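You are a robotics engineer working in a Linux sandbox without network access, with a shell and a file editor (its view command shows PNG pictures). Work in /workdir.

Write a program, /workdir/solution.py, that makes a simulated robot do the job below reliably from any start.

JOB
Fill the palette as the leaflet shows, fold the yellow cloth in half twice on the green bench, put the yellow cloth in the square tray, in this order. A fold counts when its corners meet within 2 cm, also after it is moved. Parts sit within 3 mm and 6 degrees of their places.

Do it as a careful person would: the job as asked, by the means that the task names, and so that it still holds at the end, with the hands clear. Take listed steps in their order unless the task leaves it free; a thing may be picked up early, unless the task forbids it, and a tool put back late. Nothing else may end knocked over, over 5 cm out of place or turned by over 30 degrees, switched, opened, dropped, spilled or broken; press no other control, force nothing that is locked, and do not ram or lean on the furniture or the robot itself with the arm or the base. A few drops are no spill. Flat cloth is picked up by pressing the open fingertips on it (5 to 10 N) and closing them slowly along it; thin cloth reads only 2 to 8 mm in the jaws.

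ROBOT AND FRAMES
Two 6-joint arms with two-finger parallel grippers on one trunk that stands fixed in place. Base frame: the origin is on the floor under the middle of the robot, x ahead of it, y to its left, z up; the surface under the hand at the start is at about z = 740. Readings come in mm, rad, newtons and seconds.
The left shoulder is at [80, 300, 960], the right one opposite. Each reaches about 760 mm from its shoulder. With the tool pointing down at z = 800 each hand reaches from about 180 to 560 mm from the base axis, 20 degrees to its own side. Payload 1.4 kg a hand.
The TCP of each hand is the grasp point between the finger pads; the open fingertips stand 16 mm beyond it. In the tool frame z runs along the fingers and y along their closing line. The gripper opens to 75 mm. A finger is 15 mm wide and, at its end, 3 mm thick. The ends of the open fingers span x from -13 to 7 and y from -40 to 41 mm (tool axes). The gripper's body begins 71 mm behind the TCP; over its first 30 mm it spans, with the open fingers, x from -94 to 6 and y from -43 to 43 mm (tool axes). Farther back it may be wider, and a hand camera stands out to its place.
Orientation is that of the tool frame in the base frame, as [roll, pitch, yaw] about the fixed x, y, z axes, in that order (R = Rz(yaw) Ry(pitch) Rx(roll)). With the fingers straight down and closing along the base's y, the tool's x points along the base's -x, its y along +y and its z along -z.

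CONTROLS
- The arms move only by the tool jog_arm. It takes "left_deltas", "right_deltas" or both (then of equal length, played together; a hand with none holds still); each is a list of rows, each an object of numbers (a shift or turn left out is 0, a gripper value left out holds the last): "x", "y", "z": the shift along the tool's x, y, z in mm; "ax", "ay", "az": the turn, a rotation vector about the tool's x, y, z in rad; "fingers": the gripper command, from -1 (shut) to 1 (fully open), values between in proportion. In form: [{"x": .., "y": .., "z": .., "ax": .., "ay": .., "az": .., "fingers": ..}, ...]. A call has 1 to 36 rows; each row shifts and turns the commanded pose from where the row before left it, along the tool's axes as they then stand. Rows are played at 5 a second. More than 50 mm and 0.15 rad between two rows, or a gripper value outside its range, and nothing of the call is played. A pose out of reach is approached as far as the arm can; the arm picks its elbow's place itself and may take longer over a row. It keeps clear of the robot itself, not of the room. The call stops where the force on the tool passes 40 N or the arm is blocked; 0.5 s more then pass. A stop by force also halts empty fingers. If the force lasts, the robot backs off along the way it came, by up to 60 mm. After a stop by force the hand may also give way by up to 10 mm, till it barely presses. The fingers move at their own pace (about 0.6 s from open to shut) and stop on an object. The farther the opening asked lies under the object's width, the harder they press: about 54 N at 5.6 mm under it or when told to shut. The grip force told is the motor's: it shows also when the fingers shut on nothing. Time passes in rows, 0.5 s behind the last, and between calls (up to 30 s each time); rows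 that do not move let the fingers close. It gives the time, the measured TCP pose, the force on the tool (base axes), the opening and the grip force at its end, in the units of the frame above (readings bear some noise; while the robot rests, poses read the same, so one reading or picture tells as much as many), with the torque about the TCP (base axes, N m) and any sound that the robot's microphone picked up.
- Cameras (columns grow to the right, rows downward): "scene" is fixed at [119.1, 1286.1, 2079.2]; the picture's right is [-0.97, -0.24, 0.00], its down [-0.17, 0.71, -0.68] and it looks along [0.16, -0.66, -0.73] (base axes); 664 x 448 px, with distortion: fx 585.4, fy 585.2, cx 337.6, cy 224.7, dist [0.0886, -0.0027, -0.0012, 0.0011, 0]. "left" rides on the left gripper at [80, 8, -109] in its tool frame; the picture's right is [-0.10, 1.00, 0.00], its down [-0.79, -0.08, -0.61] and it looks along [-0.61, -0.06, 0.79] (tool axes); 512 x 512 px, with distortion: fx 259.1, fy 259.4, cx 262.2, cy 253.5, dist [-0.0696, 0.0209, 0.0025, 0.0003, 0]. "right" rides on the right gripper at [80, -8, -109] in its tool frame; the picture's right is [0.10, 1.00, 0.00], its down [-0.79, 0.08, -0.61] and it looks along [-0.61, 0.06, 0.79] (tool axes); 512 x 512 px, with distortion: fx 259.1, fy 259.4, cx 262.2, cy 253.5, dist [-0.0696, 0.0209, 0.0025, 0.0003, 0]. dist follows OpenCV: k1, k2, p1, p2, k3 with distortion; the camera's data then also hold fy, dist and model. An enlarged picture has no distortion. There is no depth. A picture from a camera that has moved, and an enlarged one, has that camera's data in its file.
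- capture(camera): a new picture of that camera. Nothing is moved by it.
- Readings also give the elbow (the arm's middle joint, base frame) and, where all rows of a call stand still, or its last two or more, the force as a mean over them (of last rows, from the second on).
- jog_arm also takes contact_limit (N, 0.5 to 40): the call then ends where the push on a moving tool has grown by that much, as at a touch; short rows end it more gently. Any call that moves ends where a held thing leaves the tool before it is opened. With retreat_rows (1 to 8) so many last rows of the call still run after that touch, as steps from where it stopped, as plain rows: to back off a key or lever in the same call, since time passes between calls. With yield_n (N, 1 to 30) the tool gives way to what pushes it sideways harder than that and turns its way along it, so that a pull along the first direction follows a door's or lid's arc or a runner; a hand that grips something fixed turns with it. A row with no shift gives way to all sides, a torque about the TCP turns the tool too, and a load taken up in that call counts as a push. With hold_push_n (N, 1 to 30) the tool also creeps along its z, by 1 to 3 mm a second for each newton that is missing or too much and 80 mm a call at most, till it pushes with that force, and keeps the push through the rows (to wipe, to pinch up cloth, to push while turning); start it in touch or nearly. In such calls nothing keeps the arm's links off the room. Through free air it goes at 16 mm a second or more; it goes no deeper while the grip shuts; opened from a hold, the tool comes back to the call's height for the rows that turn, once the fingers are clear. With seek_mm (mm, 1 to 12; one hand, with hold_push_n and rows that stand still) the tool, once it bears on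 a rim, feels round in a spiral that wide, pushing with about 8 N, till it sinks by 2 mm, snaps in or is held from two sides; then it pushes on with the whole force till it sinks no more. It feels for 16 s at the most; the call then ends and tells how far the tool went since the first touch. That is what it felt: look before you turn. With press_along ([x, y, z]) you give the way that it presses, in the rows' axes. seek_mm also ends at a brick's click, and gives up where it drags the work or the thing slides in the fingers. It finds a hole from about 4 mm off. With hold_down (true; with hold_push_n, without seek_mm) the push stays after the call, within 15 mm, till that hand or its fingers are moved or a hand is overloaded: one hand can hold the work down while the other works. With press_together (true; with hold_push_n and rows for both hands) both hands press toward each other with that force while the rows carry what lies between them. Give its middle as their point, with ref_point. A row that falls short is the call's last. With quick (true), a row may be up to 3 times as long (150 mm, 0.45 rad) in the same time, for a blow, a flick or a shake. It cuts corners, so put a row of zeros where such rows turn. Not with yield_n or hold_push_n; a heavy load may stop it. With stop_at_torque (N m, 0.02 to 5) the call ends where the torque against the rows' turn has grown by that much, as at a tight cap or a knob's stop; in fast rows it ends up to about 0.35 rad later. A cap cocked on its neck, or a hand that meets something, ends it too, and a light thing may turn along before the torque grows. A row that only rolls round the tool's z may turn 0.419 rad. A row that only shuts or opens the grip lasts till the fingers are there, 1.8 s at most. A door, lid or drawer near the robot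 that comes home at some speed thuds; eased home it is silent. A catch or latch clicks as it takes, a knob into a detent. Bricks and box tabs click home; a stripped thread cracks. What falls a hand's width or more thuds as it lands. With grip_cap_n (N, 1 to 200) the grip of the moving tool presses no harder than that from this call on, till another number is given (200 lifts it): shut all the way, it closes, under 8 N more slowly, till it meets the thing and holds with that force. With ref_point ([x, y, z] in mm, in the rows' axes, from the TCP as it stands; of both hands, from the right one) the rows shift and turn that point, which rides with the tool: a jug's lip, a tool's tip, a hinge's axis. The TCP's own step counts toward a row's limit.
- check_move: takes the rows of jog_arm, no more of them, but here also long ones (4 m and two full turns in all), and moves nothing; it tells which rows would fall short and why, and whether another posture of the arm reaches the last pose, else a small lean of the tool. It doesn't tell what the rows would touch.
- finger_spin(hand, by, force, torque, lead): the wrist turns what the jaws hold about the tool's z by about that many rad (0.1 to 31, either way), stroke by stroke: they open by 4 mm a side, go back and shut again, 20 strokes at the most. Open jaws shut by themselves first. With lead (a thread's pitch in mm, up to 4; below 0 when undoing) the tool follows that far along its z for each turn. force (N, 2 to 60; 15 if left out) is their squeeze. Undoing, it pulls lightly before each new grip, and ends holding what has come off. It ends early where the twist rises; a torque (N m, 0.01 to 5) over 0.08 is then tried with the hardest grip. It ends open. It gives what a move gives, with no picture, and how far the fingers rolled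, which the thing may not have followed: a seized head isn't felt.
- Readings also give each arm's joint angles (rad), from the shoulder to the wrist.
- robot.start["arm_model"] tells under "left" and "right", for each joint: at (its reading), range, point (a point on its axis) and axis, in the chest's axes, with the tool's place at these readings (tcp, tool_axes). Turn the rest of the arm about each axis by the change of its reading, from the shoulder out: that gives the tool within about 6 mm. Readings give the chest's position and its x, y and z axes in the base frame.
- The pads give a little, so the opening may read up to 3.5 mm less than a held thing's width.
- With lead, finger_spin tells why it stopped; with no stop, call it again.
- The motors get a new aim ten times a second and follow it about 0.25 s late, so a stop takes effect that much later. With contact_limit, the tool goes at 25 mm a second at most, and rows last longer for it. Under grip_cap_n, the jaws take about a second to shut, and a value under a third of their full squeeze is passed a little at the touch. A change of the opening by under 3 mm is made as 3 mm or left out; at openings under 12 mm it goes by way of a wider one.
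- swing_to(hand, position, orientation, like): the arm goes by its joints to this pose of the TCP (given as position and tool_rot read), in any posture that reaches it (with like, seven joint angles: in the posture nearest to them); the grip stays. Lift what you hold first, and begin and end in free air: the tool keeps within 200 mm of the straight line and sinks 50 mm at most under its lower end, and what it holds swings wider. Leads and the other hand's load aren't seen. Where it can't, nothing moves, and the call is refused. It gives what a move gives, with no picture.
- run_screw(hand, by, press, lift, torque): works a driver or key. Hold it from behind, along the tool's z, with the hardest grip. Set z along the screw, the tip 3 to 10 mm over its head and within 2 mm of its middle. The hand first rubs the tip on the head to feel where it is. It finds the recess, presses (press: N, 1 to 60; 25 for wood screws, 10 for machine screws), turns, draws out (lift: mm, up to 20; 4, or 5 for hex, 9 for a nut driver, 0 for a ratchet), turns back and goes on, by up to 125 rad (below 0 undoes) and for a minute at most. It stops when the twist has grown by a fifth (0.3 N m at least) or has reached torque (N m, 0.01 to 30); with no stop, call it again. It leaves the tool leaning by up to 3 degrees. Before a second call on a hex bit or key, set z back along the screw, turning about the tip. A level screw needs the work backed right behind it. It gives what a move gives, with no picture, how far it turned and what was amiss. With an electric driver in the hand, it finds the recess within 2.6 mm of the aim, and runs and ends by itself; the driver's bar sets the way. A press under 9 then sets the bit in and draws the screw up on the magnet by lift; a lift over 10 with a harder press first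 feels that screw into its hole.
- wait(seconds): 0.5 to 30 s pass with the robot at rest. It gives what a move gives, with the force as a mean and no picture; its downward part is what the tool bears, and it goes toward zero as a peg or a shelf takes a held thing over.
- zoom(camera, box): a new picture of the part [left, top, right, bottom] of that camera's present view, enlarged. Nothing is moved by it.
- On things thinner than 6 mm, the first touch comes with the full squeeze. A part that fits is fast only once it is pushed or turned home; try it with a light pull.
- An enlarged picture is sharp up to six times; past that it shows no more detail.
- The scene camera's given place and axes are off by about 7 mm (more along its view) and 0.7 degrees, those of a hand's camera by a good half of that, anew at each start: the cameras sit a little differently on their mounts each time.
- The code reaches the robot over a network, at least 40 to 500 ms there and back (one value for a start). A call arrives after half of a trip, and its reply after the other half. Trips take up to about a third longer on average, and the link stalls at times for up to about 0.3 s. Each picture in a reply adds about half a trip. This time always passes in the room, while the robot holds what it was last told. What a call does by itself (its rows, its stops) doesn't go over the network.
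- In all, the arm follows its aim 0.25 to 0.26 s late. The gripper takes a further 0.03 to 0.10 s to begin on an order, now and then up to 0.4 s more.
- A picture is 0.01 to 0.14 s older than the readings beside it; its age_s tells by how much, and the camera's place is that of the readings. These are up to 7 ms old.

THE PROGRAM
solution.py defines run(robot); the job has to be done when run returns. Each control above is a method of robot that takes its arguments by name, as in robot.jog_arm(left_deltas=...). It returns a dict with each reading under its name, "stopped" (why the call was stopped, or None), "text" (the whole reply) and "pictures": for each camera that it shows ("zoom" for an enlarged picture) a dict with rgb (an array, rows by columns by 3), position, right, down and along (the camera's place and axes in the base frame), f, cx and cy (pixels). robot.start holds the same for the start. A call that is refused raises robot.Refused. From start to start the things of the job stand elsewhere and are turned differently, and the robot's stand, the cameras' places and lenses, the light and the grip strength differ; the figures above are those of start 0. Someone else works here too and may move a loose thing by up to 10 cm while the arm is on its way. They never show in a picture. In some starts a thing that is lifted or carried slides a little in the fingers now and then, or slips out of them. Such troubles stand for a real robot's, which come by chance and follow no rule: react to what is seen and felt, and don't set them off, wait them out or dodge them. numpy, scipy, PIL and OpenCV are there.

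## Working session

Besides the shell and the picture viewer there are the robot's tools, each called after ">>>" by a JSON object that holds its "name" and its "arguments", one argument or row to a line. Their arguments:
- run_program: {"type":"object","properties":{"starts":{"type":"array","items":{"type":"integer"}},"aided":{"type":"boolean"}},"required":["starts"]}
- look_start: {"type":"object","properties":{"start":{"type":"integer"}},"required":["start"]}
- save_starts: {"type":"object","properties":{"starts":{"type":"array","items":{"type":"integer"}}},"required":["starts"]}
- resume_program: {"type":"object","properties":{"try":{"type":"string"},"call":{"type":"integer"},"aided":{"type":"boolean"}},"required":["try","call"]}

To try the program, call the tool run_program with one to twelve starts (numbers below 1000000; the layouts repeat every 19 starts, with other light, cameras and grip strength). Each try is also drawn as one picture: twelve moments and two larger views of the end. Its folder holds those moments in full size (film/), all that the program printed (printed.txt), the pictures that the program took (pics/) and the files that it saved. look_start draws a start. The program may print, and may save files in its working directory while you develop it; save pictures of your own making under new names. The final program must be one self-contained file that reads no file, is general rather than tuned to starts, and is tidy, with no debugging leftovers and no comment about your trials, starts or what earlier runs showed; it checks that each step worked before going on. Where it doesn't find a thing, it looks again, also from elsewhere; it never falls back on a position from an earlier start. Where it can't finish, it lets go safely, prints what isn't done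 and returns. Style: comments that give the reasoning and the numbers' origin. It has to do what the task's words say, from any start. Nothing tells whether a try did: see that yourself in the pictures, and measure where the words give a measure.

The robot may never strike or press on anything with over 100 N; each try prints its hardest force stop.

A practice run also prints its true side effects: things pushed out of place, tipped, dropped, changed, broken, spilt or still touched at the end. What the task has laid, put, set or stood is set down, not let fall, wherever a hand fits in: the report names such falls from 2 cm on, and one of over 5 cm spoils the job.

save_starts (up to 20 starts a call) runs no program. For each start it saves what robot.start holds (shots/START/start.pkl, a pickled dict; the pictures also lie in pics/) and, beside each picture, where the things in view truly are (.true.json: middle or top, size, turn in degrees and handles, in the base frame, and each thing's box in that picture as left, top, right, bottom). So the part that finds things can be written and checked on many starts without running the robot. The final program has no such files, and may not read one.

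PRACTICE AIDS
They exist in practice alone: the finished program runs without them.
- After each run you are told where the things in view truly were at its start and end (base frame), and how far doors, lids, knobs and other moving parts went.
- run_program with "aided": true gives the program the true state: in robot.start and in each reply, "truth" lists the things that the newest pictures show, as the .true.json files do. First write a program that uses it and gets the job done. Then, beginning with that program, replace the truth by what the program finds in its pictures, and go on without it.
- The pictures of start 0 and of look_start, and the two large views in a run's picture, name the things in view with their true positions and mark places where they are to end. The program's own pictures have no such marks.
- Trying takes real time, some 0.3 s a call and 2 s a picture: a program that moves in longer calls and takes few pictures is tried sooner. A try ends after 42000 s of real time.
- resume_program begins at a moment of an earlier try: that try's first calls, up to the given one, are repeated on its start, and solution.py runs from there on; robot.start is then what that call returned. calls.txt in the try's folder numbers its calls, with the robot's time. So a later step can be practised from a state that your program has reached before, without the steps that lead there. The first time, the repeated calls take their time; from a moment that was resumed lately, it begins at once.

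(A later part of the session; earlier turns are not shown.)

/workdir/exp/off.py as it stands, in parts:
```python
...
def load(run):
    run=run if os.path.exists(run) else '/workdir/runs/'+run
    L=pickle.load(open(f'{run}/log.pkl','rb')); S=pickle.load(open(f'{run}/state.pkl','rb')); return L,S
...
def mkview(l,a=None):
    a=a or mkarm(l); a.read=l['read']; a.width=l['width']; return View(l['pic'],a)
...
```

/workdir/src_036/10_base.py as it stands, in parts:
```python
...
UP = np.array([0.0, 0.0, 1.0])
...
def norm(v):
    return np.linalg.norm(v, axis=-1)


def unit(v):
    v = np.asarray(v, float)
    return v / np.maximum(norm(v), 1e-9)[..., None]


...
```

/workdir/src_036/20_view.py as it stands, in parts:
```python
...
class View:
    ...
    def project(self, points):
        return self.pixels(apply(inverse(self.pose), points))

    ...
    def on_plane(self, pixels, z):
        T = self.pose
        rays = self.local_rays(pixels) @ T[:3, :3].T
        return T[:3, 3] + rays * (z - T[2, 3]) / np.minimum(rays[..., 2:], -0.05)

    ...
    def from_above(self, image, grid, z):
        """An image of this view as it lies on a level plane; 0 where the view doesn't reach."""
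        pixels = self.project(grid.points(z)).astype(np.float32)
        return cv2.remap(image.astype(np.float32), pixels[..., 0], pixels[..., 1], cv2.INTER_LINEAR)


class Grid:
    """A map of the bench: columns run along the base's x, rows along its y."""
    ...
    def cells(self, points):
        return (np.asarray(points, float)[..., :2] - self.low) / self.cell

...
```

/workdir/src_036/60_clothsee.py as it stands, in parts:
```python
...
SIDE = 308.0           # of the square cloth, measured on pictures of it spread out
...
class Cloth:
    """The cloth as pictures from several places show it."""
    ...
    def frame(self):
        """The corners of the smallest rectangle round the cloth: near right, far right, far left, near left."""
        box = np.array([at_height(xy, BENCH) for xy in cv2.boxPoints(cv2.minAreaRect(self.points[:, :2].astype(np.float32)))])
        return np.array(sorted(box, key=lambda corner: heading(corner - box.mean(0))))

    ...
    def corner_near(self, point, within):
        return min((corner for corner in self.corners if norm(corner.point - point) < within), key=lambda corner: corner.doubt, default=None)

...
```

```bash
cd /workdir; sed -n 100,219p src/35_bench.py; cat src/50_tray.py exp/dev.py exp/cl.py exp/res.py
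```

```text
    while arm.slack(T) < 0.02 and norm(T[:2, 3] - arm.base[:2]) > 300:
        T = shifted(T, -5 * level(heading(T[:3, 3] - arm.base)))
    return T if arm.slack(T) >= 0 else arm.within_reach(low)


def draw_back(rig):
    """Raises both hands, and takes those that are near the middle out toward their own sides."""
    rig.move_both({arm: [above(arm, BENCH + 100)] for arm in rig.arms})
    rig.move_both({arm: [above(arm, BENCH + 130, shifted(arm.goal, [0, arm.side * max(0, 200 - arm.side * arm.goal[1, 3]), 0]))] for arm in rig.arms})


def hover(rig, bench, arm, point, distance, turn=0.0):
    """Brings a hand's camera to look at a point from as steeply above as it gets; tells whether it could."""
    outward = heading(point - arm.base)
    for lean in np.arange(0, 0.9, 0.08):
        for yaw in (turn, turn + 0.9, turn - 0.9, 1.7, -1.7):
            T = camera_on(arm, hand_down(outward + yaw, lean, outward), point, distance, (0, -0.55))
            if tips_of(T)[2] > BENCH + 70 and bench.allows(arm, T, BENCH + 90, 0.08):
                rig.move(arm, above(arm, min(tips_of(T)[2], BENCH + 100)), T)
                return True
    return False


def leaning(arm, tips, yaw, margin=0.08):
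    """The fingertips at a point, the hand turned to `yaw` and leant outward no more than the reach needs."""
    for lean in np.arange(0, 1.5, 0.05):
        T = on_tips(tips, hand_down(yaw, lean, heading(tips - arm.base)))
        if arm.slack(T) > margin:
            return T
    raise Disturbed("a point is out of reach")


def yaw_of(T):
    return heading(np.cross(T[:3, 1], UP))


def stances(bench, arm, tips, across):
    """The poses with the fingertips on a point and the jaws closing along a heading, each with its cost."""
    for yaw in (across - np.pi / 2, across + np.pi / 2):
        for lean in np.arange(-0.49, 0.71, 0.07):
            T = on_tips(tips, hand_down(yaw, lean))
            if bench.allows(arm, T, BENCH + 25, 0.07) and arm.slack(shifted(T, UP * 35)) > 0.02:
                yield abs(lean) + 0.2 * abs(arm.joints(T)[5]), T


def stance(bench, arm, tips, across):
    return min(stances(bench, arm, tips, across), key=lambda each: each[0], default=(0, None))[1]


def eased(arm, T):
    """A stance, leant about its closing line till the arm has room to press and to lift there."""
    for lean in sorted(np.arange(-6, 7) * 0.05, key=abs):
        leant = on_tips(tips_of(T), T[:3, :3] @ rot_y(lean))
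        if min(arm.slack(shifted(leant, UP * up)) for up in (-5, 25)) > 0.04:
            return leant
    raise Disturbed("a point is out of reach")


def pitched(T, way, angle):
    """A pose turned about its fingertips, so that the hand leans toward a level direction."""
    return on_tips(tips_of(T), rot(np.cross(UP, way) * angle) @ T[:3, :3])


def tilt_for(step, opening):
    """The tilt at which one fingertip stands `step` mm lower than the other; by 0.17 rad the cloth is caught."""
    return min(np.arctan2(step, opening + 3), 0.17)


def pinch(rig, arm, T, opening, force, way=None, step=0.0):
    """Presses the open fingertips on cloth from close above, and shuts them slowly along it.

    A level hand takes only the top layer. To take all layers at a rim that is `step` mm thick, the
    outer finger is kept that much lower, on the bench, and ploughs `way` toward the inner one.
    """
    way = level(heading(T[:3, 1])) if way is None else way
    T = pitched(T, -way, tilt_for(step, opening))
    rig.move(arm, shifted(T, UP * 10), step=20, opening=opening)
    rig.settle({arm: shifted(T, UP * 10)}, 1.5, 3)
    rig.play({arm: [shifted(T, -UP * 2)]}, step=6)
    down, forward, axis = np.array([-UP, way * (step > 0), np.cross(way, UP)]) @ T[:3, :3]

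    def press(widths, turns):
        rows = [row(forward * go / 2, axis * turn, width) for width, turn, go in zip(widths, turns, -np.diff(widths, prepend=widths[0]))]
        return rig.send({arm: rows}, hold_push_n=force, press_along=down.tolist(), ref_point=TIPS.tolist())

    press([opening] * 7, [0] * 7)  # the soft joints take two seconds to build up the push, and tilt the hand as they do
    for _ in range(3):
        widths = [opening, *np.linspace(opening, 0, int(opening / 4) + 1), 0]  # the jaws mangle steps under 3 mm
        tilt = np.arcsin(arm.pose[2, 1] * np.sign(arm.pose[:3, 1] @ way))
        stopped = press(widths, np.diff([tilt] + [tilt_for(step, width) for width in widths]))
        # The robot takes a ridge that shifts in the jaws for a thing that it has lost, and stops.
        if "left the tool" not in (stopped or ""):
            break
        opening = arm.width
    arm.opening, arm.aim = 0, arm.read


def draw_cloth_aside(rig, bench, height):
    """Takes the cloth where it is widest, and draws it to a bare place away from the pans."""
    grid, points = bench.grid, bench.grid.points(BENCH)
    middle = points[np.unravel_index(depth_inside(bench.cloth, grid.cell).argmax(), grid.shape)]
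    taken = depth_inside(bench.bare | (bench.to_cloth < 12), grid.cell) < 12
    # A hidden pan most likely lies under the cloth's side that is toward the palette.
    cost = 2.0 * taken + (bench.to_cloth < 35) * np.clip(0.3 + (points[..., 1] - middle[1]) / 100, 0, 1.5)
    moves = []
    for by in (length * level(angle) for length in (70, 100, 130) for angle in np.arange(0, 2 * np.pi, 0.25)):
        for arm in rig.arms:
            if norm((middle + by - arm.base)[:2]) < 540 and 270 < (middle + by)[0] < 510:
                moves.append((grid.sample(cost, points[bench.cloth] + by).mean() + norm(middle - arm.base) / 5000, arm, by))
    _, arm, by = min(moves, key=lambda move: move[0], default=(0, None, None))
    T = arm and stance(bench, arm, middle, heading(cv2.PCACompute(points[bench.cloth], None)[1][0]) + np.pi / 2)
    if T is None:
        raise Disturbed("the hand can't get at the cloth")
    note('aside', arm.name, middle, by)
    rig.move(rig.other(arm), above(rig.other(arm)), parked(rig.other(arm)))
    rig.move(arm, above(arm), above(arm, BENCH + 90, T), opening=55)
    pinch(rig, arm, T, 55, 5.0)
    rig.play({arm: [leaning(arm, middle + share * by + UP * z, yaw_of(T)) for share, z in ((0, height), (1, height), (1, 12))]}, step=25)
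    rig.fingers([arm], 55)
    rig.move(arm, above(arm), parked(arm))


# ------------------------------------------------------------------ the tray

TRAY_HALF, TRAY_WALL = 110.0, 6.0
TRAY_FLOOR, TRAY_TOP = BENCH + 5, BENCH + 30


def find_tray(views):
    """The tray's pose at the height of its floor, turned by less than 45 degrees."""
    def shape(x, y):
        out = np.maximum(abs(x), abs(y)) - TRAY_HALF
        band, around = (out > -18) & (out < 0), (out >= 0) & (out < 18)
        return band / band.sum() - around / around.sum()

    # Upright walls stand where the pictures show wood both at their foot and at their top.
    grid = Bench.grid
    wood, other = np.zeros((2,) + grid.shape)
    for view in views:
        green, wooden, _ = materials(view)
        wood += view.from_above(wooden, grid, TRAY_TOP)
        other += np.maximum(view.from_above(green, grid, BENCH), view.from_above(green, grid, TRAY_TOP))
    score, T = match_shape(np.clip(wood, 0, 1) * np.clip(1 - other, 0, 1), grid, shape, 185, np.arange(-45, 45, 1.5) * DEG)
    if score < 0.55:
        raise Disturbed("the tray is nowhere to be seen")
    return shifted(T, UP * TRAY_FLOOR)


def slide_tray(rig, bench, tray, goal):
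    """Takes the tray by its right wall, and slides it along the bench to another pose: sideways first, then in or out."""
    arm = rig.right
    wall = at_height(apply(tray, [0, TRAY_WALL / 2 - TRAY_HALF, 0]), TRAY_TOP - 14)
    moves = [T @ inverse(tray) for T in (shifted(goal, [tray[0, 3] - goal[0, 3], 0, 0]), goal)]
    ways = [(cost, T) for cost, T in stances(bench, arm, wall, heading(tray[:3, 1]))
            if all(bench.allows(arm, move @ T, BENCH + 25, 0.04) for move in moves)]
    if not ways:
        raise Disturbed("the hand can't get at the tray")
    T = min(ways, key=lambda way: way[0])[1]
    rig.move(arm, above(arm), above(arm, BENCH + 90, T), shifted(T, UP * 30), opening=26)
    rig.settle({arm: shifted(T, UP * 30)}, 2, 2)
    rig.move(arm, T, step=10)
    rig.fingers([arm], 0)
    held = 2 < arm.width < 10
    if held:
        rig.move(arm, *[move @ T for move in moves], step=15)
    rig.fingers([arm], 22)
    rig.move(arm, shifted(arm.pose, UP * 30), above(arm), step=25)
    if not held:
        raise Disturbed("the jaws didn't close on the tray")


# ---- dev helpers
import pickle,time,os,traceback
np.set_printoptions(precision=1,suppress=True,linewidth=200)
LOG=[]; TAG=['']; TRUTH={}; LIMIT=[900,3,3000]; TROUBLES=[0]; T0=time.time()
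class Spy:
    def __init__(s,robot): s.r=robot; s.start=robot.start; s.Refused=robot.Refused; s.time=robot.start.get('time',0); s.note(robot.start); s.last=robot.start
    def note(s,r):
        for t in r.get('truth') or []:
            if 'centre' in t: TRUTH[t['name']]=t
        s.time=r.get('time',s.time); s.last=r
        if 'time' in r: s.reading=r
    def __getattr__(s,n):
        f=getattr(s.r,n)
        def g(**k):
            s.calls=s.__dict__.get('calls',0)+1
            if s.time-s.start.get('time',0)>LIMIT[0] or time.time()-T0>LIMIT[2]: raise KeyboardInterrupt('watchdog time')
            if TROUBLES[0]>LIMIT[1]: raise KeyboardInterrupt('watchdog troubles')
            r=f(**k); s.note(r)
            if 'time' in r and 'yellow cloth' in TRUTH: print(s.calls,TAG[0],r['time'],r['left_position'],r['right_position'],r['left_gripper_width'],r['right_gripper_width'],r['left_ft_force'][2],r['right_ft_force'][2],TRUTH['yellow cloth']['own_corners'],file=open('trace.txt','a'))
            odd=[x for x in r if len(x)>22 and 'joint' not in x and 'times' not in x]
            if odd or r.get('stopped'): note('  call',s.calls,n,r.get('stopped'),[(x,r[x]) for x in odd])
            return r
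        return g
_look=Rig.look
def look(self,arm,*a):
    v=_look(self,arm,*a)
    LOG.append(dict(cam=arm.name,tag=TAG[0],pic=dict(rgb=v.rgb,f=v.focal[0],fy=v.focal[1],cx=v.centre[0],cy=v.centre[1],dist=v.dist),read=v.read,width=v.width,errors=arm.errors.copy(),given=arm.given_mount,wb=arm.white_balance,
        truth={k:dict(t) for k,t in TRUTH.items()},time=self.robot.time,call=self.robot.__dict__.get('calls',0),poses={a.name:a.pose for a in self.arms},widths={a.name:a.width for a in self.arms}))
    v.index=len(LOG)-1
    return v
Rig.look=look
def save(**k): pickle.dump(LOG,open('log.pkl','wb')); pickle.dump(k,open('state.pkl','wb'))
def true_pose(name):
    t=TRUTH[name]; return pose(t['centre'],rot_z(t['yaw']*DEG))
START=int(os.path.basename(os.getcwd()).split('start')[-1].split('_')[0]) if 'start' in os.path.basename(os.getcwd()) else -1
def setup(robot,fresh=False):
    "rig with the calibration cached for this start"
    robot=Spy(robot); f=f'/workdir/cal/{START}.pkl'
    if os.path.exists(f) and not fresh:
        c=pickle.load(open(f,'rb'))
        if 'left' not in robot.start.get('pictures',{}) or 'right' not in robot.start['pictures']:
            robot.start=dict(robot.wait(seconds=.5)); robot.start['pictures']={n:dict(p,rgb=np.zeros((512,512,3),'u1')) for n,p in c['pics'].items()}
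        rig=Rig(robot)
        for a in rig.arms: a.given_mount=c[a.name]['given']; a.set_errors(c[a.name]['errors']); a.white_balance=c[a.name]['wb']
        return rig,c['pal']
    rig=Rig(robot); TAG[0]='cal'; pal=calibrate(rig)
    pics={n:{k:v for k,v in robot.start['pictures'][n].items() if k!='rgb'} for n in ('left','right')}
    c={a.name:dict(given=a.given_mount,errors=a.errors,wb=a.white_balance) for a in rig.arms}|dict(pal=pal,pics=pics)
    pickle.dump(c,open('cal.pkl','wb'))
    try: pickle.dump(c,open(f,'wb'))
    except Exception as e: print('cannot cache',e)
    return rig,pal
def scene(rig,box=None,tag=None):
    p=(rig.robot.capture(camera='scene')['pictures']['scene'] if box is None else rig.robot.zoom(camera='scene',box=box)['pictures']['zoom'])
    LOG.append(dict(cam='scene',tag=tag or TAG[0],pic=p,truth={k:dict(t) for k,t in TRUTH.items()},time=rig.robot.time,call=rig.robot.calls))
def scene_at(rig,p,size=500,tag=None):
    c=rig.robot.start['pictures'].get('scene') or pickle.load(open(f'/workdir/shots/{START}/start.pkl','rb'))['pictures']['scene']
    q=apply(inverse(camera_pose(c)),p); u=q[:2]/q[2]*c['f']+[c['cx'],c['cy']]; h=size/2/q[2]*c['f']
    u=np.clip(u,h,[664-h,448-h]); scene(rig,[int(u[0]-h),int(u[1]-h),int(u[0]+h),int(u[1]+h)],tag)
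def own(): return np.array(TRUTH['yellow cloth']['own_corners'])
def run(robot):
    t0=time.time(); rig=None
    try:
        rig,pal=setup(robot); main(rig,pal)
    except (Exception,KeyboardInterrupt) as e:
        tb=traceback.extract_tb(e.__traceback__); print('EXC',repr(e)[:150],[(f.name,f.lineno) for f in tb][1:])
    finally:
        save(**STATE); print('real',round(time.time()-t0),rig and rig.robot.time)
STATE={}
def note(*a):
    TROUBLES[0]+=str(a[0]).startswith('TROUBLE'); print(*a,file=open('notes.txt','a'))
def pan_errs(pans):
    o=[]
    for p in pans:
        tn=min([k for k in TRUTH if 'paint' in k],key=lambda k:norm(p.middle-TRUTH[k]['centre'])); u=TRUTH[tn]
        o.append(f"{p.hue}/{tn.split()[0]} {p.middle-u['centre']} {np.arccos(p.pose[2,2])/DEG:.0f}/{u['tilt']} {p.shade:.2f}")
    return o
def report(tag):
    C=own(); t=TRUTH['yellow cloth']; D=sorted(norm(C[i]-C[j]) for i in range(4) for j in range(i))
    note(tag,C.astype(int).tolist(),'d',np.round(D).astype(int),t['lies_open'],t['top_z'])
    return D
def DEV_PANS(points):
    return np.any([norm(points[...,:2]-t['centre'][:2])<18 for k,t in TRUTH.items() if 'paint' in k],axis=0)
def see(F,mid):
    F.cloth=c=see_cloth(F.rig,mid); f=c.frame(); report('SEEN')
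    note('  area %.2f'%(c.area/SIDE**2),c.whole,norm(f-np.roll(f,1,0)),'call',F.rig.robot.calls,'log',len(LOG),'t',F.rig.robot.time)
    for k in c.corners: note('    ',k.point[:2],'h %.0f doubt %.1f true %.0f'%(k.height,k.doubt,norm(own()[:,:2]-k.point[:2]).min()))
    return c
import json
RNG=np.random.default_rng(START+1000*int(os.path.basename(os.getcwd())[:3]) if START>=0 else 0)
def DEV_PINCH(layers,corner):
    o,w=[[(-6,42),(8,32),(8,44)],[(-10,46),(8,40)],None,[(-12,62),(8,50)]][layers-1][RNG.integers(3 if layers==1 else 2)]
    return o,w,float(RNG.choice([5,9]))
def DEV_TRIAL(arm,corner,point,inward,**k):
    C=own(); s=np.sign(arm.pose[:3,1]@inward) or 1; H=apply(inverse(arm.pose),C)*[1,s,1]; H=H[np.argsort(norm(H))][:k['layers']]
    k=dict(k,tag=TAG[0],arm=arm.name[0],x=point[0],y=point[1],doubt=corner.doubt,w1=arm.width,log=len(LOG)-1)
    k={a:(round(float(b),1) if not isinstance(b,str) else b) for a,b in k.items()}; k['held']=H.round().astype(int).tolist()
    print(json.dumps(k),file=open('trials.txt','a')); note('  pinch',k['arm'],k['outer'],k['open'],k['force'],'w',k['w0'],k['w1'],k['held'])
class TrueCorner:
    def __init__(s,p,mid): s.point=at_height(p,BENCH); s.inward=unit(at_height(mid-p,0)); s.height=0; s.doubt=0
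def true_flat():
    C=own(); S=norm(C-np.roll(C,1,0)); m=C.mean(0)
    if S.min()<275 or TRUTH['yellow cloth']['lies_open']<0.92 or C[:,2].max()>756: return None
    C=sorted(C,key=lambda c:heading(c-m))
    return [TrueCorner(c,m) for c in C] if abs(heading(C[1]-C[0]))<0.3 else None
def restore(rig,pal,run,call):
    "a Folder as it stood behind the first fold of an earlier run; looked at once, then cached"
    import re
    global survey; f=f'/workdir/cal/res_{run}_{START}_{call}.pkl'; F=Folder(rig,pal); FAKE='Fake' in str(type(rig.robot.r))
    def mk(l):
        a=getattr(rig,l['cam']); r,w=a.read,a.width; a.read=l['read']; a.width=l['width']; v=View(l['pic'],a); a.read,a.width=r,w; return v
    if not os.path.exists(f):
        start={a:a.pose for a in rig.arms}; survey(rig,pal); see_cloth(rig,np.array([365,20,BENCH])); pickle.dump(LOG[:6]+LOG[-4:],open(f,'wb')); LOG.clear()
    L=pickle.load(open(f,'rb')); TRUTH.update(L[-1]['truth']); sv=survey
    B=Bench([mk(l) for l in L[:6]],pal); survey=lambda *a:B; F.make_room(); survey=sv
    F.cloth=Cloth([mk(l) for l in L[-4:]])
    txt=open(f'/workdir/runs/{run}_start{START}/notes.txt').read(); m=re.findall(r'FOLD1 L1 (\[.*?\]) 2-1 (\[.*?\]) \| L4 (\[.*?\]) 3-4 (\[.*?\])',txt)[0]
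    a,b,c,d=[np.array(eval(x),float) for x in m]; C=own(); IDX[:]=[int(norm(C-p).argmin()) for p in (a,a+b,c+d,c)]
    return F
```

```bash
cd /workdir; cat exp/off.py; cat > /tmp/os1.py <<'E'
exec(open('/workdir/exp/off.py').read())
import pickle
S=pickle.load(open('/workdir/cal/open_states.pkl','rb'))
def shade(views,c,a,b):
    "log brightness across a side edge a->b, from rim inward"
    along=unit(b-a); inward=np.cross(UP,along); inward*=np.sign(inward@(c.middle-a))
    out=[]
    for v in views:
        pass
for run,tag,L in S:
    views=[mkview(l) for l in L]
    try: c=Cloth(views)
    except Exception as e: print(run,tag,e); continue
    C=np.array(L[-1]['truth']['yellow cloth']['own_corners']); f=c.frame()
    s=f'{run} {tag} A{c.area/SIDE**2:.2f} fr {norm(f[3]-f[0]):.0f}x{norm(f[1]-f[0]):.0f} |'
    ks=[c.corner_near(p,60) for p in (f[3],f[0])]
    for k in ks:
        s+=' none            |' if k is None else f' d{k.doubt:4.1f} h{k.height:3.0f} t{norm(C[:,:2]-k.point[:2]).min():4.0f} |'
    if all(ks): s+=f' L {norm(ks[0].point-ks[1].point):.0f}'
    print(s)
E
time python3 /tmp/os1.py
```

```text
"offline helpers"
import sys,glob,os
sys.path.insert(0,'/workdir/exp'); from sheet import sheet
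for f in sorted(glob.glob('/workdir/src/[1-8]*.py')): exec(compile(open(f).read(),f,'exec'))
import pickle,time
np.set_printoptions(precision=1,suppress=True,linewidth=200)
def load(run):
    run=run if os.path.exists(run) else '/workdir/runs/'+run
    L=pickle.load(open(f'{run}/log.pkl','rb')); S=pickle.load(open(f'{run}/state.pkl','rb')); return L,S
_st=pickle.load(open('/workdir/shots/0/start.pkl','rb'))
def mkarm(l):
    a=Arm(l['cam'],_st); a.given_mount=l['given']; e=np.r_[l['errors'],np.zeros(len(USUAL_ERRORS)-len(l['errors']))]; a.set_errors(e); a.white_balance=l['wb']; return a
def mkview(l,a=None):
    a=a or mkarm(l); a.read=l['read']; a.width=l['width']; return View(l['pic'],a)
def bgr(v): return np.ascontiguousarray(v.colour.clip(0,255).astype('u1')[:,:,::-1])
def truth_pose(t): return pose(t['centre'],rot_z(t['yaw']*DEG))
028_start13 round1 A0.90 fr 299x315 | d 0.2 h -6 t   0 | d 0.9 h  5 t  56 | L 251
028_start13 round2 A0.92 fr 311x308 | d 1.8 h -3 t   3 | none            |
028_start13 round3 A1.03 fr 319x317 | d 0.8 h -0 t   3 | d 1.0 h  6 t   4 | L 311
028_start16 round1 A0.70 fr 261x315 | d 0.3 h  0 t   2 | d 0.4 h  6 t   2 | L 243
028_start16 round2 A0.81 fr 294x314 | d 4.8 h -2 t   1 | d 8.4 h -0 t   2 | L 266
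028_start16 round3 A0.82 fr 307x304 | d 0.5 h  5 t   1 | none            |
028_start17 round1 A0.99 fr 318x317 | d 0.9 h  0 t   1 | d 0.5 h  1 t   4 | L 314
028_start21 round1 A1.01 fr 316x320 | d 1.8 h  0 t   7 | d 0.3 h  3 t   2 | L 303
028_start22 round1 A0.67 fr 223x311 | d 0.2 h  5 t  40 | d 0.3 h  1 t   2 | L 209
028_start22 round2 A0.72 fr 252x306 | d 1.8 h  8 t  76 | d 0.9 h  0 t   2 | L 204
028_start9 round1 A0.97 fr 314x322 | d 0.0 h -3 t   2 | d 1.6 h -0 t  20 | L 316
028_start9 round2 A0.97 fr 311x328 | d 2.3 h  0 t   3 | d 2.1 h  0 t   7 | L 290
029_start0 round1 A0.97 fr 318x315 | d 0.8 h -0 t   2 | d 0.4 h  3 t   6 | L 313
029_start14 round1 A1.01 fr 316x320 | d 1.0 h  0 t   2 | d 1.0 h -0 t   3 | L 312
029_start17 round1 A0.67 fr 233x312 | d 0.3 h  9 t 112 | d 0.3 h -1 t   4 | L 188
029_start17 round3 A0.78 fr 289x302 | d 0.1 h  1 t   2 | d 2.8 h  0 t   5 | L 245
029_start17 round4 A0.77 fr 286x302 | d 0.2 h -1 t   3 | d 1.7 h -0 t   5 | L 247
029_start2 round1 A1.02 fr 317x320 | d 0.8 h -0 t   1 | d 0.3 h  2 t   2 | L 310
029_start21 round1 A1.02 fr 315x319 | d 0.8 h -0 t   2 | d 0.3 h  4 t   2 | L 310
029_start28 round1 A1.01 fr 313x323 | d 0.9 h  0 t   3 | d 0.3 h  3 t   2 | L 313
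029_start3 round1 A0.71 fr 232x325 | d 0.1 h -4 t   2 | d 0.3 h  1 t   2 | L 235
029_start3 round2 A0.71 fr 273x305 | d 0.1 h -5 t   2 | d 0.4 h  1 t   2 | L 282
029_start3 round3 A0.91 fr 309x305 | d 0.8 h -0 t   4 | d 0.6 h  4 t  15 | L 308
029_start3 round4 A0.91 fr 315x299 | d 2.2 h -0 t   3 | d 2.4 h 15 t  14 | L 316
029_start7 round1 A0.86 fr 289x317 | d 0.2 h -7 t   2 | d 1.1 h  5 t  53 | L 255
029_start7 round2 A0.99 fr 313x315 | d 1.1 h  2 t   4 | d 1.0 h  6 t  36 | L 261
029_start7 round3 A1.02 fr 318x317 | d 1.4 h -0 t   3 | d 0.3 h  0 t   6 | L 313
029_start9 round1 A0.94 fr 304x320 | d 0.9 h  0 t   3 | d 0.3 h  2 t   1 | L 307
033_start0 round1 A1.00 fr 312x319 | d 0.1 h -6 t   1 | d 1.0 h  0 t   3 | L 315
033_start12 round1 A0.65 fr 234x325 | d 1.2 h  8 t   1 | d 0.3 h -1 t   5 | L 243
033_start12 round2 A0.64 fr 232x324 | d 0.9 h  9 t   1 | d 0.3 h -1 t   5 | L 243
033_start12 round3 A0.63 fr 233x301 | d 1.0 h -1 t   1 | d 0.3 h -2 t   6 | L 243
033_start12 round4 A0.60 fr 229x286 | d 0.7 h -3 t   1 | d 0.3 h -2 t   6 | L 236
033_start19 round1 A0.94 fr 310x325 | d 0.2 h -2 t   1 | d 0.4 h  3 t   1 | L 311
033_start21 round1 A1.01 fr 317x318 | d 0.9 h  0 t   2 | d 0.3 h  4 t   2 | L 311
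033_start28 round1 A1.03 fr 317x323 | d 0.8 h -0 t   3 | d 1.1 h  0 t   2 | L 311
033_start7 round1 A0.77 fr 279x308 | d 0.1 h -5 t   3 | d 1.1 h  2 t  84 | L 224
033_start7 round2 A0.87 fr 296x314 | d 0.1 h -5 t   3 | d 1.4 h  7 t  44 | L 238
033_start7 round3 A0.86 fr 296x312 | d 0.1 h -7 t   2 | d 1.3 h  5 t  43 | L 239
033_start7 round4 A0.86 fr 296x310 | d 0.0 h -7 t   2 | d 1.2 h  5 t  44 | L 239
034_start0 round1 A1.00 fr 315x323 | d 0.8 h  0 t   1 | d 0.4 h  1 t   2 | L 311
034_start14 round4 A0.64 fr 274x309 | d 2.7 h  1 t   3 | none            |
034_start19 round1 A1.02 fr 316x322 | d 0.8 h -0 t   4 | d 0.3 h  2 t   1 | L 312
034_start28 round1 A1.00 fr 313x320 | d 0.8 h  0 t   4 | d 0.4 h  3 t   2 | L 310
034_start6 round1 A1.02 fr 316x319 | d 0.8 h -0 t   5 | d 0.3 h -0 t   1 | L 312
034_start7 round1 A0.85 fr 288x318 | d 0.0 h -6 t   2 | none            |
034_start9 round1 A1.02 fr 316x319 | d 0.7 h -0 t   4 | d 0.4 h  4 t   1 | L 309
035_start0 round1 A1.01 fr 316x318 | d 0.8 h -0 t   1 | d 0.3 h  0 t   3 | L 311
035_start0 round2 A0.88 fr 312x301 | d 2.0 h -0 t   3 | d 1.4 h  0 t   5 | L 308
035_start19 round1 A1.00 fr 313x321 | d 0.8 h  0 t   3 | d 0.3 h  2 t   1 | L 311
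035_start19 round2 A0.82 fr 316x267 | d 4.2 h  6 t  16 | d 0.9 h -0 t   2 | L 301
035_start2 round2 A1.01 fr 310x318 | d 0.9 h  0 t   2 | d 0.8 h  0 t   3 | L 305
035_start21 round2 A0.64 fr 278x306 | none            | none            |
035_start28 round1 A1.02 fr 315x320 | d 0.8 h -0 t   3 | d 0.4 h  4 t   1 | L 312
035_start28 round2 A0.95 fr 313x322 | d 1.9 h  0 t   5 | d 1.2 h -0 t   2 | L 306
035_start47 round1 A0.98 fr 314x330 | d 0.8 h  0 t   3 | d 0.3 h  3 t   1 | L 308
035_start6 round1 A1.01 fr 315x317 | d 0.7 h  0 t   3 | d 0.4 h -0 t   1 | L 310
035_start6 round2 A1.02 fr 316x317 | d 1.7 h  0 t   5 | d 1.0 h -0 t   2 | L 305
035_start7 round1 A0.86 fr 295x316 | d 0.8 h  0 t   3 | d 0.4 h  0 t   5 | L 302
035_start7 round2 A0.92 fr 312x317 | d 1.4 h -5 t   3 | d 1.3 h -0 t   5 | L 304
035_start9 round1 A0.91 fr 308x320 | d 0.8 h -0 t   3 | d 0.4 h  2 t   1 | L 303
035_start9 round2 A0.83 fr 320x286 | d 0.1 h -0 t   2 | d 0.9 h  3 t   2 | L 308
036_start26 round1 A0.89 fr 296x319 | d 0.8 h -0 t   3 | d 0.7 h  1 t  47 | L 248
036_start26 round2 A0.82 fr 283x310 | none            | none            |
036_start6 round1 A0.93 fr 311x326 | d 0.1 h -7 t   3 | d 0.3 h -0 t   1 | L 311
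036_start7 round1 A0.86 fr 289x318 | d 0.1 h -6 t   3 | d 0.9 h  2 t  49 | L 246
036_start7 round2 A0.89 fr 302x316 | d 0.7 h  3 t   4 | d 1.5 h  9 t  45 | L 248
real	0m26.006s
user	0m21.224s
sys	0m5.103s
```

```bash
cd /workdir; cat exp/ortho.py; cat src/20_view.py | sed -n 1,163p; python3 - <<'E'
import pickle,collections
for r in ('036_start0','036_start9','043_start25','034_start0'):
    L=pickle.load(open(f'/workdir/runs/{r}/log.pkl','rb'))
    print(r,[(i,l['tag'],l['cam'][0]) for i,l in enumerate(L) if l['tag'] in('check1','stack','fix','square','tray')])
E
```

```text
"ortho.py RUNNO tag ids x0 x1 y0 y1 cell cols starts : rectified views with true corners (up = toward the robot's far side)"
import sys,pickle,os; sys.path.insert(0,'/workdir/exp')
import numpy as np,cv2
G={}; exec(compile(open('/workdir/solution.py').read(),'solution.py','exec'),G); globals().update(G)
def load(run,s):
    L=pickle.load(open(f'/workdir/runs/{int(run):03d}_start{s}/log.pkl','rb')); st=pickle.load(open(f'/workdir/shots/{s}/start.pkl','rb'))
    arms={n:Arm(n,st) for n in ('left','right')}
    def mk(l):
        a=arms[l['cam']]; a.given_mount=l['given']; a.set_errors(l['errors']); a.white_balance=l['wb']; a.read=l['read']; a.width=l['width']; return View(l['pic'],a)
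    return L,mk
def ortho(v,l,box,cell,z=744,marks=True):
    g=Grid(box[::2],box[1::2],cell); im=v.from_above(v.rgb,g,z).astype('u1')[:,:,::-1].copy()
    if marks:
        for i,c in enumerate(l['truth']['yellow cloth']['own_corners']):
            p=g.cells(v.on_plane(v.project(np.array(c,float)),z)); cv2.circle(im,tuple(int(x) for x in p),3,[(255,0,0),(0,0,255),(255,0,255),(255,255,255)][i],1)
    return np.ascontiguousarray(im.transpose(1,0,2)[::-1,::-1])
if __name__=='__main__':
    run_,tag,ids,x0,x1,y0,y1,cell,cols,starts=sys.argv[1:]; ims=[]
    for s in starts.split(','):
        L,mk=load(run_,s); have=[i for i,l in enumerate(L) if l['tag']==tag and l['cam']!='scene']
        for k in eval(ids):
            if -len(have)<=k<len(have):
                l=L[have[k]]; im=ortho(mk(l),l,np.array([x0,x1,y0,y1],float),float(cell)); cv2.putText(im,f's{s} {have[k]} {l["cam"][0]}',(3,14),0,.5,(255,255,255),1); ims.append(im)
    c=int(cols); ims+=[ims[0]*0]*(-len(ims)%c); cv2.imwrite('/workdir/v/a.png',np.vstack([np.hstack(ims[i:i+c]) for i in range(0,len(ims),c)]))


# ------------------------------------------------------------------ pictures

# A finger as two convex parts (tool axes, y from its pad outward), and the outline of the hand's
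# body as its camera sees it; both measured on pictures of one hand taken by the other.
FINGER = [np.array([[6, 0, 16], [6, 2.5, 16], [-4, 0, 16], [-4, 2.5, 16], [8, 0, -10], [8, 6.5, -10],
                    [-25, 0, -10], [-25, 6.5, -10]], float),
          np.array([[8, 0, -10], [8, 6.5, -10], [-25, 0, -10], [-25, 6.5, -10], [10, 0, -68], [10, 30, -68],
                    [-85, 0, -68], [-85, 30, -68]], float)]
BODY_OUTLINE = np.array([[x, y, z] for x in (6, -85) for y in (-58, 58) for z in (-72, -115)], float)


class View:
    """A picture of a hand's camera with its lens and its true pose."""

    def __init__(self, picture, arm):
        self.rgb = picture["rgb"]
        self.focal = np.array([picture["f"], picture.get("fy", picture["f"])], float)
        self.centre = np.array([picture["cx"], picture["cy"]], float)
        self.dist = np.array(picture.get("dist", np.zeros(5)), float)
        self.arm, self.read, self.width = arm, arm.read, arm.width
        self.colour = self.rgb * arm.white_balance

    @property
    def pose(self):
        return self.arm.true_of(self.read) @ self.arm.mount

    def pixels(self, local):
        """Pixels of points that are given in the camera's frame."""
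        depth = np.maximum(local[..., 2], 1.0)
        x, y = local[..., 0] / depth, local[..., 1] / depth
        k1, k2, p1, p2, k3 = self.dist
        r = np.minimum(x * x + y * y, 4.0)
        gain = 1 + r * (k1 + r * (k2 + r * k3))
        bent = [x * gain + 2 * p1 * x * y + p2 * (r + 2 * x * x), y * gain + p1 * (r + 2 * y * y) + 2 * p2 * x * y]
        return np.stack(bent, -1) * self.focal + self.centre

    def project(self, points):
        return self.pixels(apply(inverse(self.pose), points))

    def local_rays(self, pixels):
        K = np.array([[self.focal[0], 0, self.centre[0]], [0, self.focal[1], self.centre[1]], [0, 0, 1]])
        flat = cv2.undistortPointsIter(np.array(pixels, float).reshape(-1, 1, 2), K, self.dist, None, None,
                                       (cv2.TERM_CRITERIA_COUNT, 12, 0)).reshape(-1, 2)
        return np.column_stack([flat, np.ones(len(flat))]).reshape(np.shape(pixels)[:-1] + (3,))

    def on_plane(self, pixels, z):
        T = self.pose
        rays = self.local_rays(pixels) @ T[:3, :3].T
        return T[:3, 3] + rays * (z - T[2, 3]) / np.minimum(rays[..., 2:], -0.05)

    def inside(self, pixels, margin=2):
        return np.all((pixels > margin) & (pixels < np.array(self.rgb.shape[1::-1]) - 1 - margin), axis=-1)

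    def silhouette(self, local, margin):
        """Mask of the convex hull of points in the camera's frame, grown by `margin` pixels."""
        mask = np.zeros(self.rgb.shape[:2], np.uint8)
        hull = cv2.convexHull(np.clip(self.pixels(local), -5000, 5000).round().astype(np.int32))
        cv2.fillConvexPoly(mask, hull, 1)
        cv2.polylines(mask, [hull], True, 1, max(1, int(round(2 * margin))))
        return mask > 0

    def clear_of_hand(self, margin=1.5):
        """Mask of the pixels that the camera's own hand doesn't hide; the margin is in mm."""
        to_camera = inverse(self.arm.mount)
        parts = [BODY_OUTLINE] + [(part + [0, self.width / 2, 0]) * [1, side, 1] for part in FINGER for side in (-1, 1)]
        return ~np.any([self.silhouette(apply(to_camera, part), margin * self.focal[0] / 140) for part in parts], axis=0)

    def from_above(self, image, grid, z):
        """An image of this view as it lies on a level plane; 0 where the view doesn't reach."""
        pixels = self.project(grid.points(z)).astype(np.float32)
        return cv2.remap(image.astype(np.float32), pixels[..., 0], pixels[..., 1], cv2.INTER_LINEAR)


class Grid:
    """A map of the bench: columns run along the base's x, rows along its y."""

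    def __init__(self, low, high, cell):
        self.low, self.cell = np.array(low[:2], float), cell
        self.shape = tuple(np.ceil((np.array(high[:2]) - self.low) / cell).astype(int)[::-1] + 1)

    def points(self, z):
        rows, columns = np.indices(self.shape)
        return np.dstack([self.low[0] + columns * self.cell, self.low[1] + rows * self.cell, np.full(self.shape, z)])

    def place(self, cells):
        """Base x, y of (column, row)."""
        return self.low + np.asarray(cells, float) * self.cell

    def cells(self, points):
        return (np.asarray(points, float)[..., :2] - self.low) / self.cell

    def sample(self, image, points):
        return sample(image, self.cells(points))


def sample(image, pixels):
    return ndimage.map_coordinates(np.asarray(image, np.float32), [pixels[..., 1], pixels[..., 0]], order=1, mode="nearest")


def blur(image, sigma):
    return cv2.GaussianBlur(np.asarray(image, np.float32), (0, 0), sigma)


def rectangle_edges(middle, half, z, spacing):
    """Points along a level rectangle's sides, clear of its corners, and their outward normals."""
    points, normals = [], []
    for axis in (0, 1):
        for sign in (-1, 1):
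            span = half[1 - axis] - 2
            for along in np.linspace(-span, span, max(2, int(2 * span / spacing))):
                normal = np.eye(3)[axis] * sign
                points.append(at_height(middle, z) + normal * half[axis] + np.eye(3)[1 - axis] * along)
                normals.append(normal)
    return np.array(points), np.array(normals)


def find_edges(image, pixels, directions, reach):
    """The steepest rise along each direction within `reach` pixels: its offset and its height."""
    span = np.arange(-reach - 1, reach + 1.01, 0.5)
    values = sample(image, pixels[:, None] + directions[:, None] * span[:, None])
    rise, middle = values[:, 4:] - values[:, :-4], span[2:-2]
    peak, each = np.clip(rise.argmax(1), 1, rise.shape[1] - 2), np.arange(len(pixels))
    before, top, after = rise[each, peak - 1], rise[each, peak], rise[each, peak + 1]
    fraction = np.clip(0.5 * (before - after) / np.minimum(before - 2 * top + after, -1e-6), -1, 1)
    return middle[peak] + 0.5 * fraction, top


def fit_edges(view, image, T, points, normals, reaches, least_rise, usable=None, prior=None):
    """Refines a thing's pose T in the camera's frame, till its edges lie where the image rises along their normals.

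    `prior` holds the tolerated shifts and turns of the first guess, in the thing's axes. Gives
    the pose and, for each point, whether an edge was found there.
    """
    tangents = np.cross(normals, UP)
    guess = T
    for reach in reaches:
        pixels = view.pixels(apply(T, points))
        across = unit(view.pixels(apply(T, points + tangents)) - pixels)[:, ::-1] * [1, -1]
        across *= np.sign(((view.pixels(apply(T, points + normals)) - pixels) * across).sum(1))[:, None]
        offset, rise = find_edges(image, pixels, across, reach)
        seen = (rise > least_rise) & view.inside(pixels)
        if usable is not None:
            seen &= sample(usable, pixels) > 0.99
        if seen.sum() < 8:
            return guess, np.zeros(len(points), bool)
        target = pixels + across * offset[:, None]

        def misses(change):
            moved = T @ pose(change[:3], rot(change[3:]))
            return ((view.pixels(apply(moved, points)) - target) * across).sum(1)

        for _ in range(4):
            miss = misses(np.zeros(6))
            slopes = np.column_stack([(misses(1e-4 * e) - miss) / 1e-4 for e in np.eye(6)])
            weights = seen / (1 + (miss / (reach / 5)) ** 2)
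            gone = inverse(guess) @ T
            hold = np.full(6, 1e-6) if prior is None else 1 / np.square(prior)
            change = -np.linalg.solve(slopes.T @ (slopes * weights[:, None]) + np.diag(hold),
                                      slopes.T @ (weights * miss) + hold * np.r_[gone[:3, 3], rot_vector(gone[:3, :3])])
            T = T @ pose(change[:3], rot(change[3:]))
    return T, seen & (np.abs(misses(np.zeros(6))) < 0.4 * reaches[-1])Traceback (most recent call last):
  File "<stdin>", line 3, in <module>
FileNotFoundError: [Errno 2] No such file or directory: '/workdir/runs/036_start0/log.pkl'
```

```bash
cd /workdir; ls -la runs/*/log.pkl | awk '{print $5/1e6, $9}' | sed 's/runs\///; s/\/log.pkl//' | awk '{printf "%s:%.0f ", $2,$1}'; df -h /workdir | tail -1; python3 - <<'E'
import pickle,collections
for r in ('036_start6','043_start25','034_start0'):
    L=pickle.load(open(f'/workdir/runs/{r}/log.pkl','rb'))
    print(r,[(i,l['tag'],l['cam'][0]) for i,l in enumerate(L) if l['tag'] in('check1','stack','fix','square','tray')])
E
ls runs/036_start0 runs/036_start0/pics | head -40
```

```text
004_start0:21 004_start9:21 005_start0:7 006_start2:10 009_start1:25 009_start10:25 009_start13:24 009_start15:25 009_start3:25 009_start30:25 009_start4:25 009_start9:25 010_start0:12 010_start13:12 010_start4:15 010_start9:12 011_start13:0 011_start4:5 011_start9:0 012_start13:6 012_start4:2 013_start0:5 013_start17:14 013_start3:14 014_start0:12 015_start0:19 015_start4:19 015_start9:27 016_start3:37 018_start0:32 018_start10:37 018_start13:31 018_start16:31 018_start17:28 018_start2:31 018_start3:32 018_start9:28 019_start0:5 019_start10:5 019_start13:5 019_start14:17 019_start16:5 019_start17:5 019_start19:17 019_start2:5 019_start21:17 019_start3:5 019_start7:17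 019_start9:5 020_start0:14 020_start16:13 020_start19:38 020_start21:14 020_start3:30 021_start0:18 021_start13:33 021_start14:14 021_start16:32 021_start17:36 021_start19:19 021_start2:28 021_start21:15 021_start3:40 021_start9:38 022_start0:28 022_start13:37 022_start14:25 022_start16:26 022_start17:31 022_start19:28 022_start2:37 022_start21:26 022_start3:34 022_start9:35 023_start10:33 023_start13:35 023_start16:37 023_start17:27 023_start21:35 023_start3:30 026_start3:38 027_start7:0 028_start13:38 028_start14:27 028_start16:28 028_start17:29 028_start21:33 028_start22:40 028_start9:29 029_start0:30 029_start14:30 029_start17:36 029_start2:30 029_start21:35 029_start28:35 029_start3:37 029_start7:36 029_start9:38 030_start21:4 031_start21:1 032_start21:9 033_start0:30 033_start12:32 033_start19:40 033_start21:40 033_start28:29 033_start7:32 034_start0:36 034_start14:40 034_start19:36 034_start28:38 034_start6:36 034_start7:38 034_start9:36 035_start0:29 035_start19:26 035_start2:28 035_start21:32 035_start28:29 035_start47:33 035_start6:30 035_start7:29 035_start9:29 036_start2:30 036_start26:36 036_start6:30 036_start7:27 037_start25:6 038_start0:0 038_start19:0 038_start2:0 038_start25:0 038_start6:0 038_start9:0 039_start25:7 040_start25:10 041_start25:7 042_start25:17 043_start25:12 /dev/vda        252G  5.4G   76G   7% /
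036_start6 [(32, 'check1', 'l'), (33, 'check1', 'r'), (34, 'check1', 'l'), (35, 'check1', 'r'), (36, 'check1', 'l'), (37, 'check1', 'r')]
043_start25 [(12, 'stack', 'l'), (13, 'stack', 'l'), (14, 'stack', 's')]
034_start0 [(39, 'stack', 'l'), (40, 'stack', 'l'), (41, 'square', 'l'), (42, 'square', 'r'), (43, 'square', 'l'), (44, 'square', 'r')]
runs/036_start0:
calls.txt
film.png
notes.txt
printed.txt
solution.py
state.pkl
trace.txtls: cannot access 'runs/036_start0/pics': No such file or directory
```

```bash
cd /workdir; cat > /tmp/o2.py <<'E'
exec(open('/workdir/exp/off.py').read())
ims=[]
for r,tag in [('043_start25','stack'),('034_start0','stack'),('034_start9','stack'),('034_start28','stack'),('034_start19','stack'),('034_start6','stack')]:
    L=pickle.load(open(f'/workdir/runs/{r}/log.pkl','rb'))
    for l in L:
        if l['tag']==tag and l['cam']!='scene':
            v=mkview(l); C=np.array(l['truth']['yellow cloth']['own_corners']); m=np.median(C,0)
            g=Grid(m[:2]-50,m[:2]+50,0.3); im=v.from_above(v.rgb,g,746).astype('u1')[:,:,::-1].copy()
            for i,c in enumerate(C[np.argsort(C[:,2])]):
                p=g.cells(v.on_plane(v.project(c),746)); cv2.circle(im,tuple(int(x) for x in p),4,[(255,0,0),(0,0,255),(255,0,255),(255,255,255)][i],1)
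            im=np.ascontiguousarray(im.transpose(1,0,2)[::-1,::-1]); cv2.putText(im,r,(3,14),0,.5,(255,255,255),1); ims.append(im[:334,:334])
ims+=[ims[0]*0]*(-len(ims)%4); cv2.imwrite('/workdir/v/a.png',np.vstack([np.hstack(ims[i:i+4]) for i in range(0,len(ims),4)]))
E
python3 /tmp/o2.py
```

```text
(no output)
```

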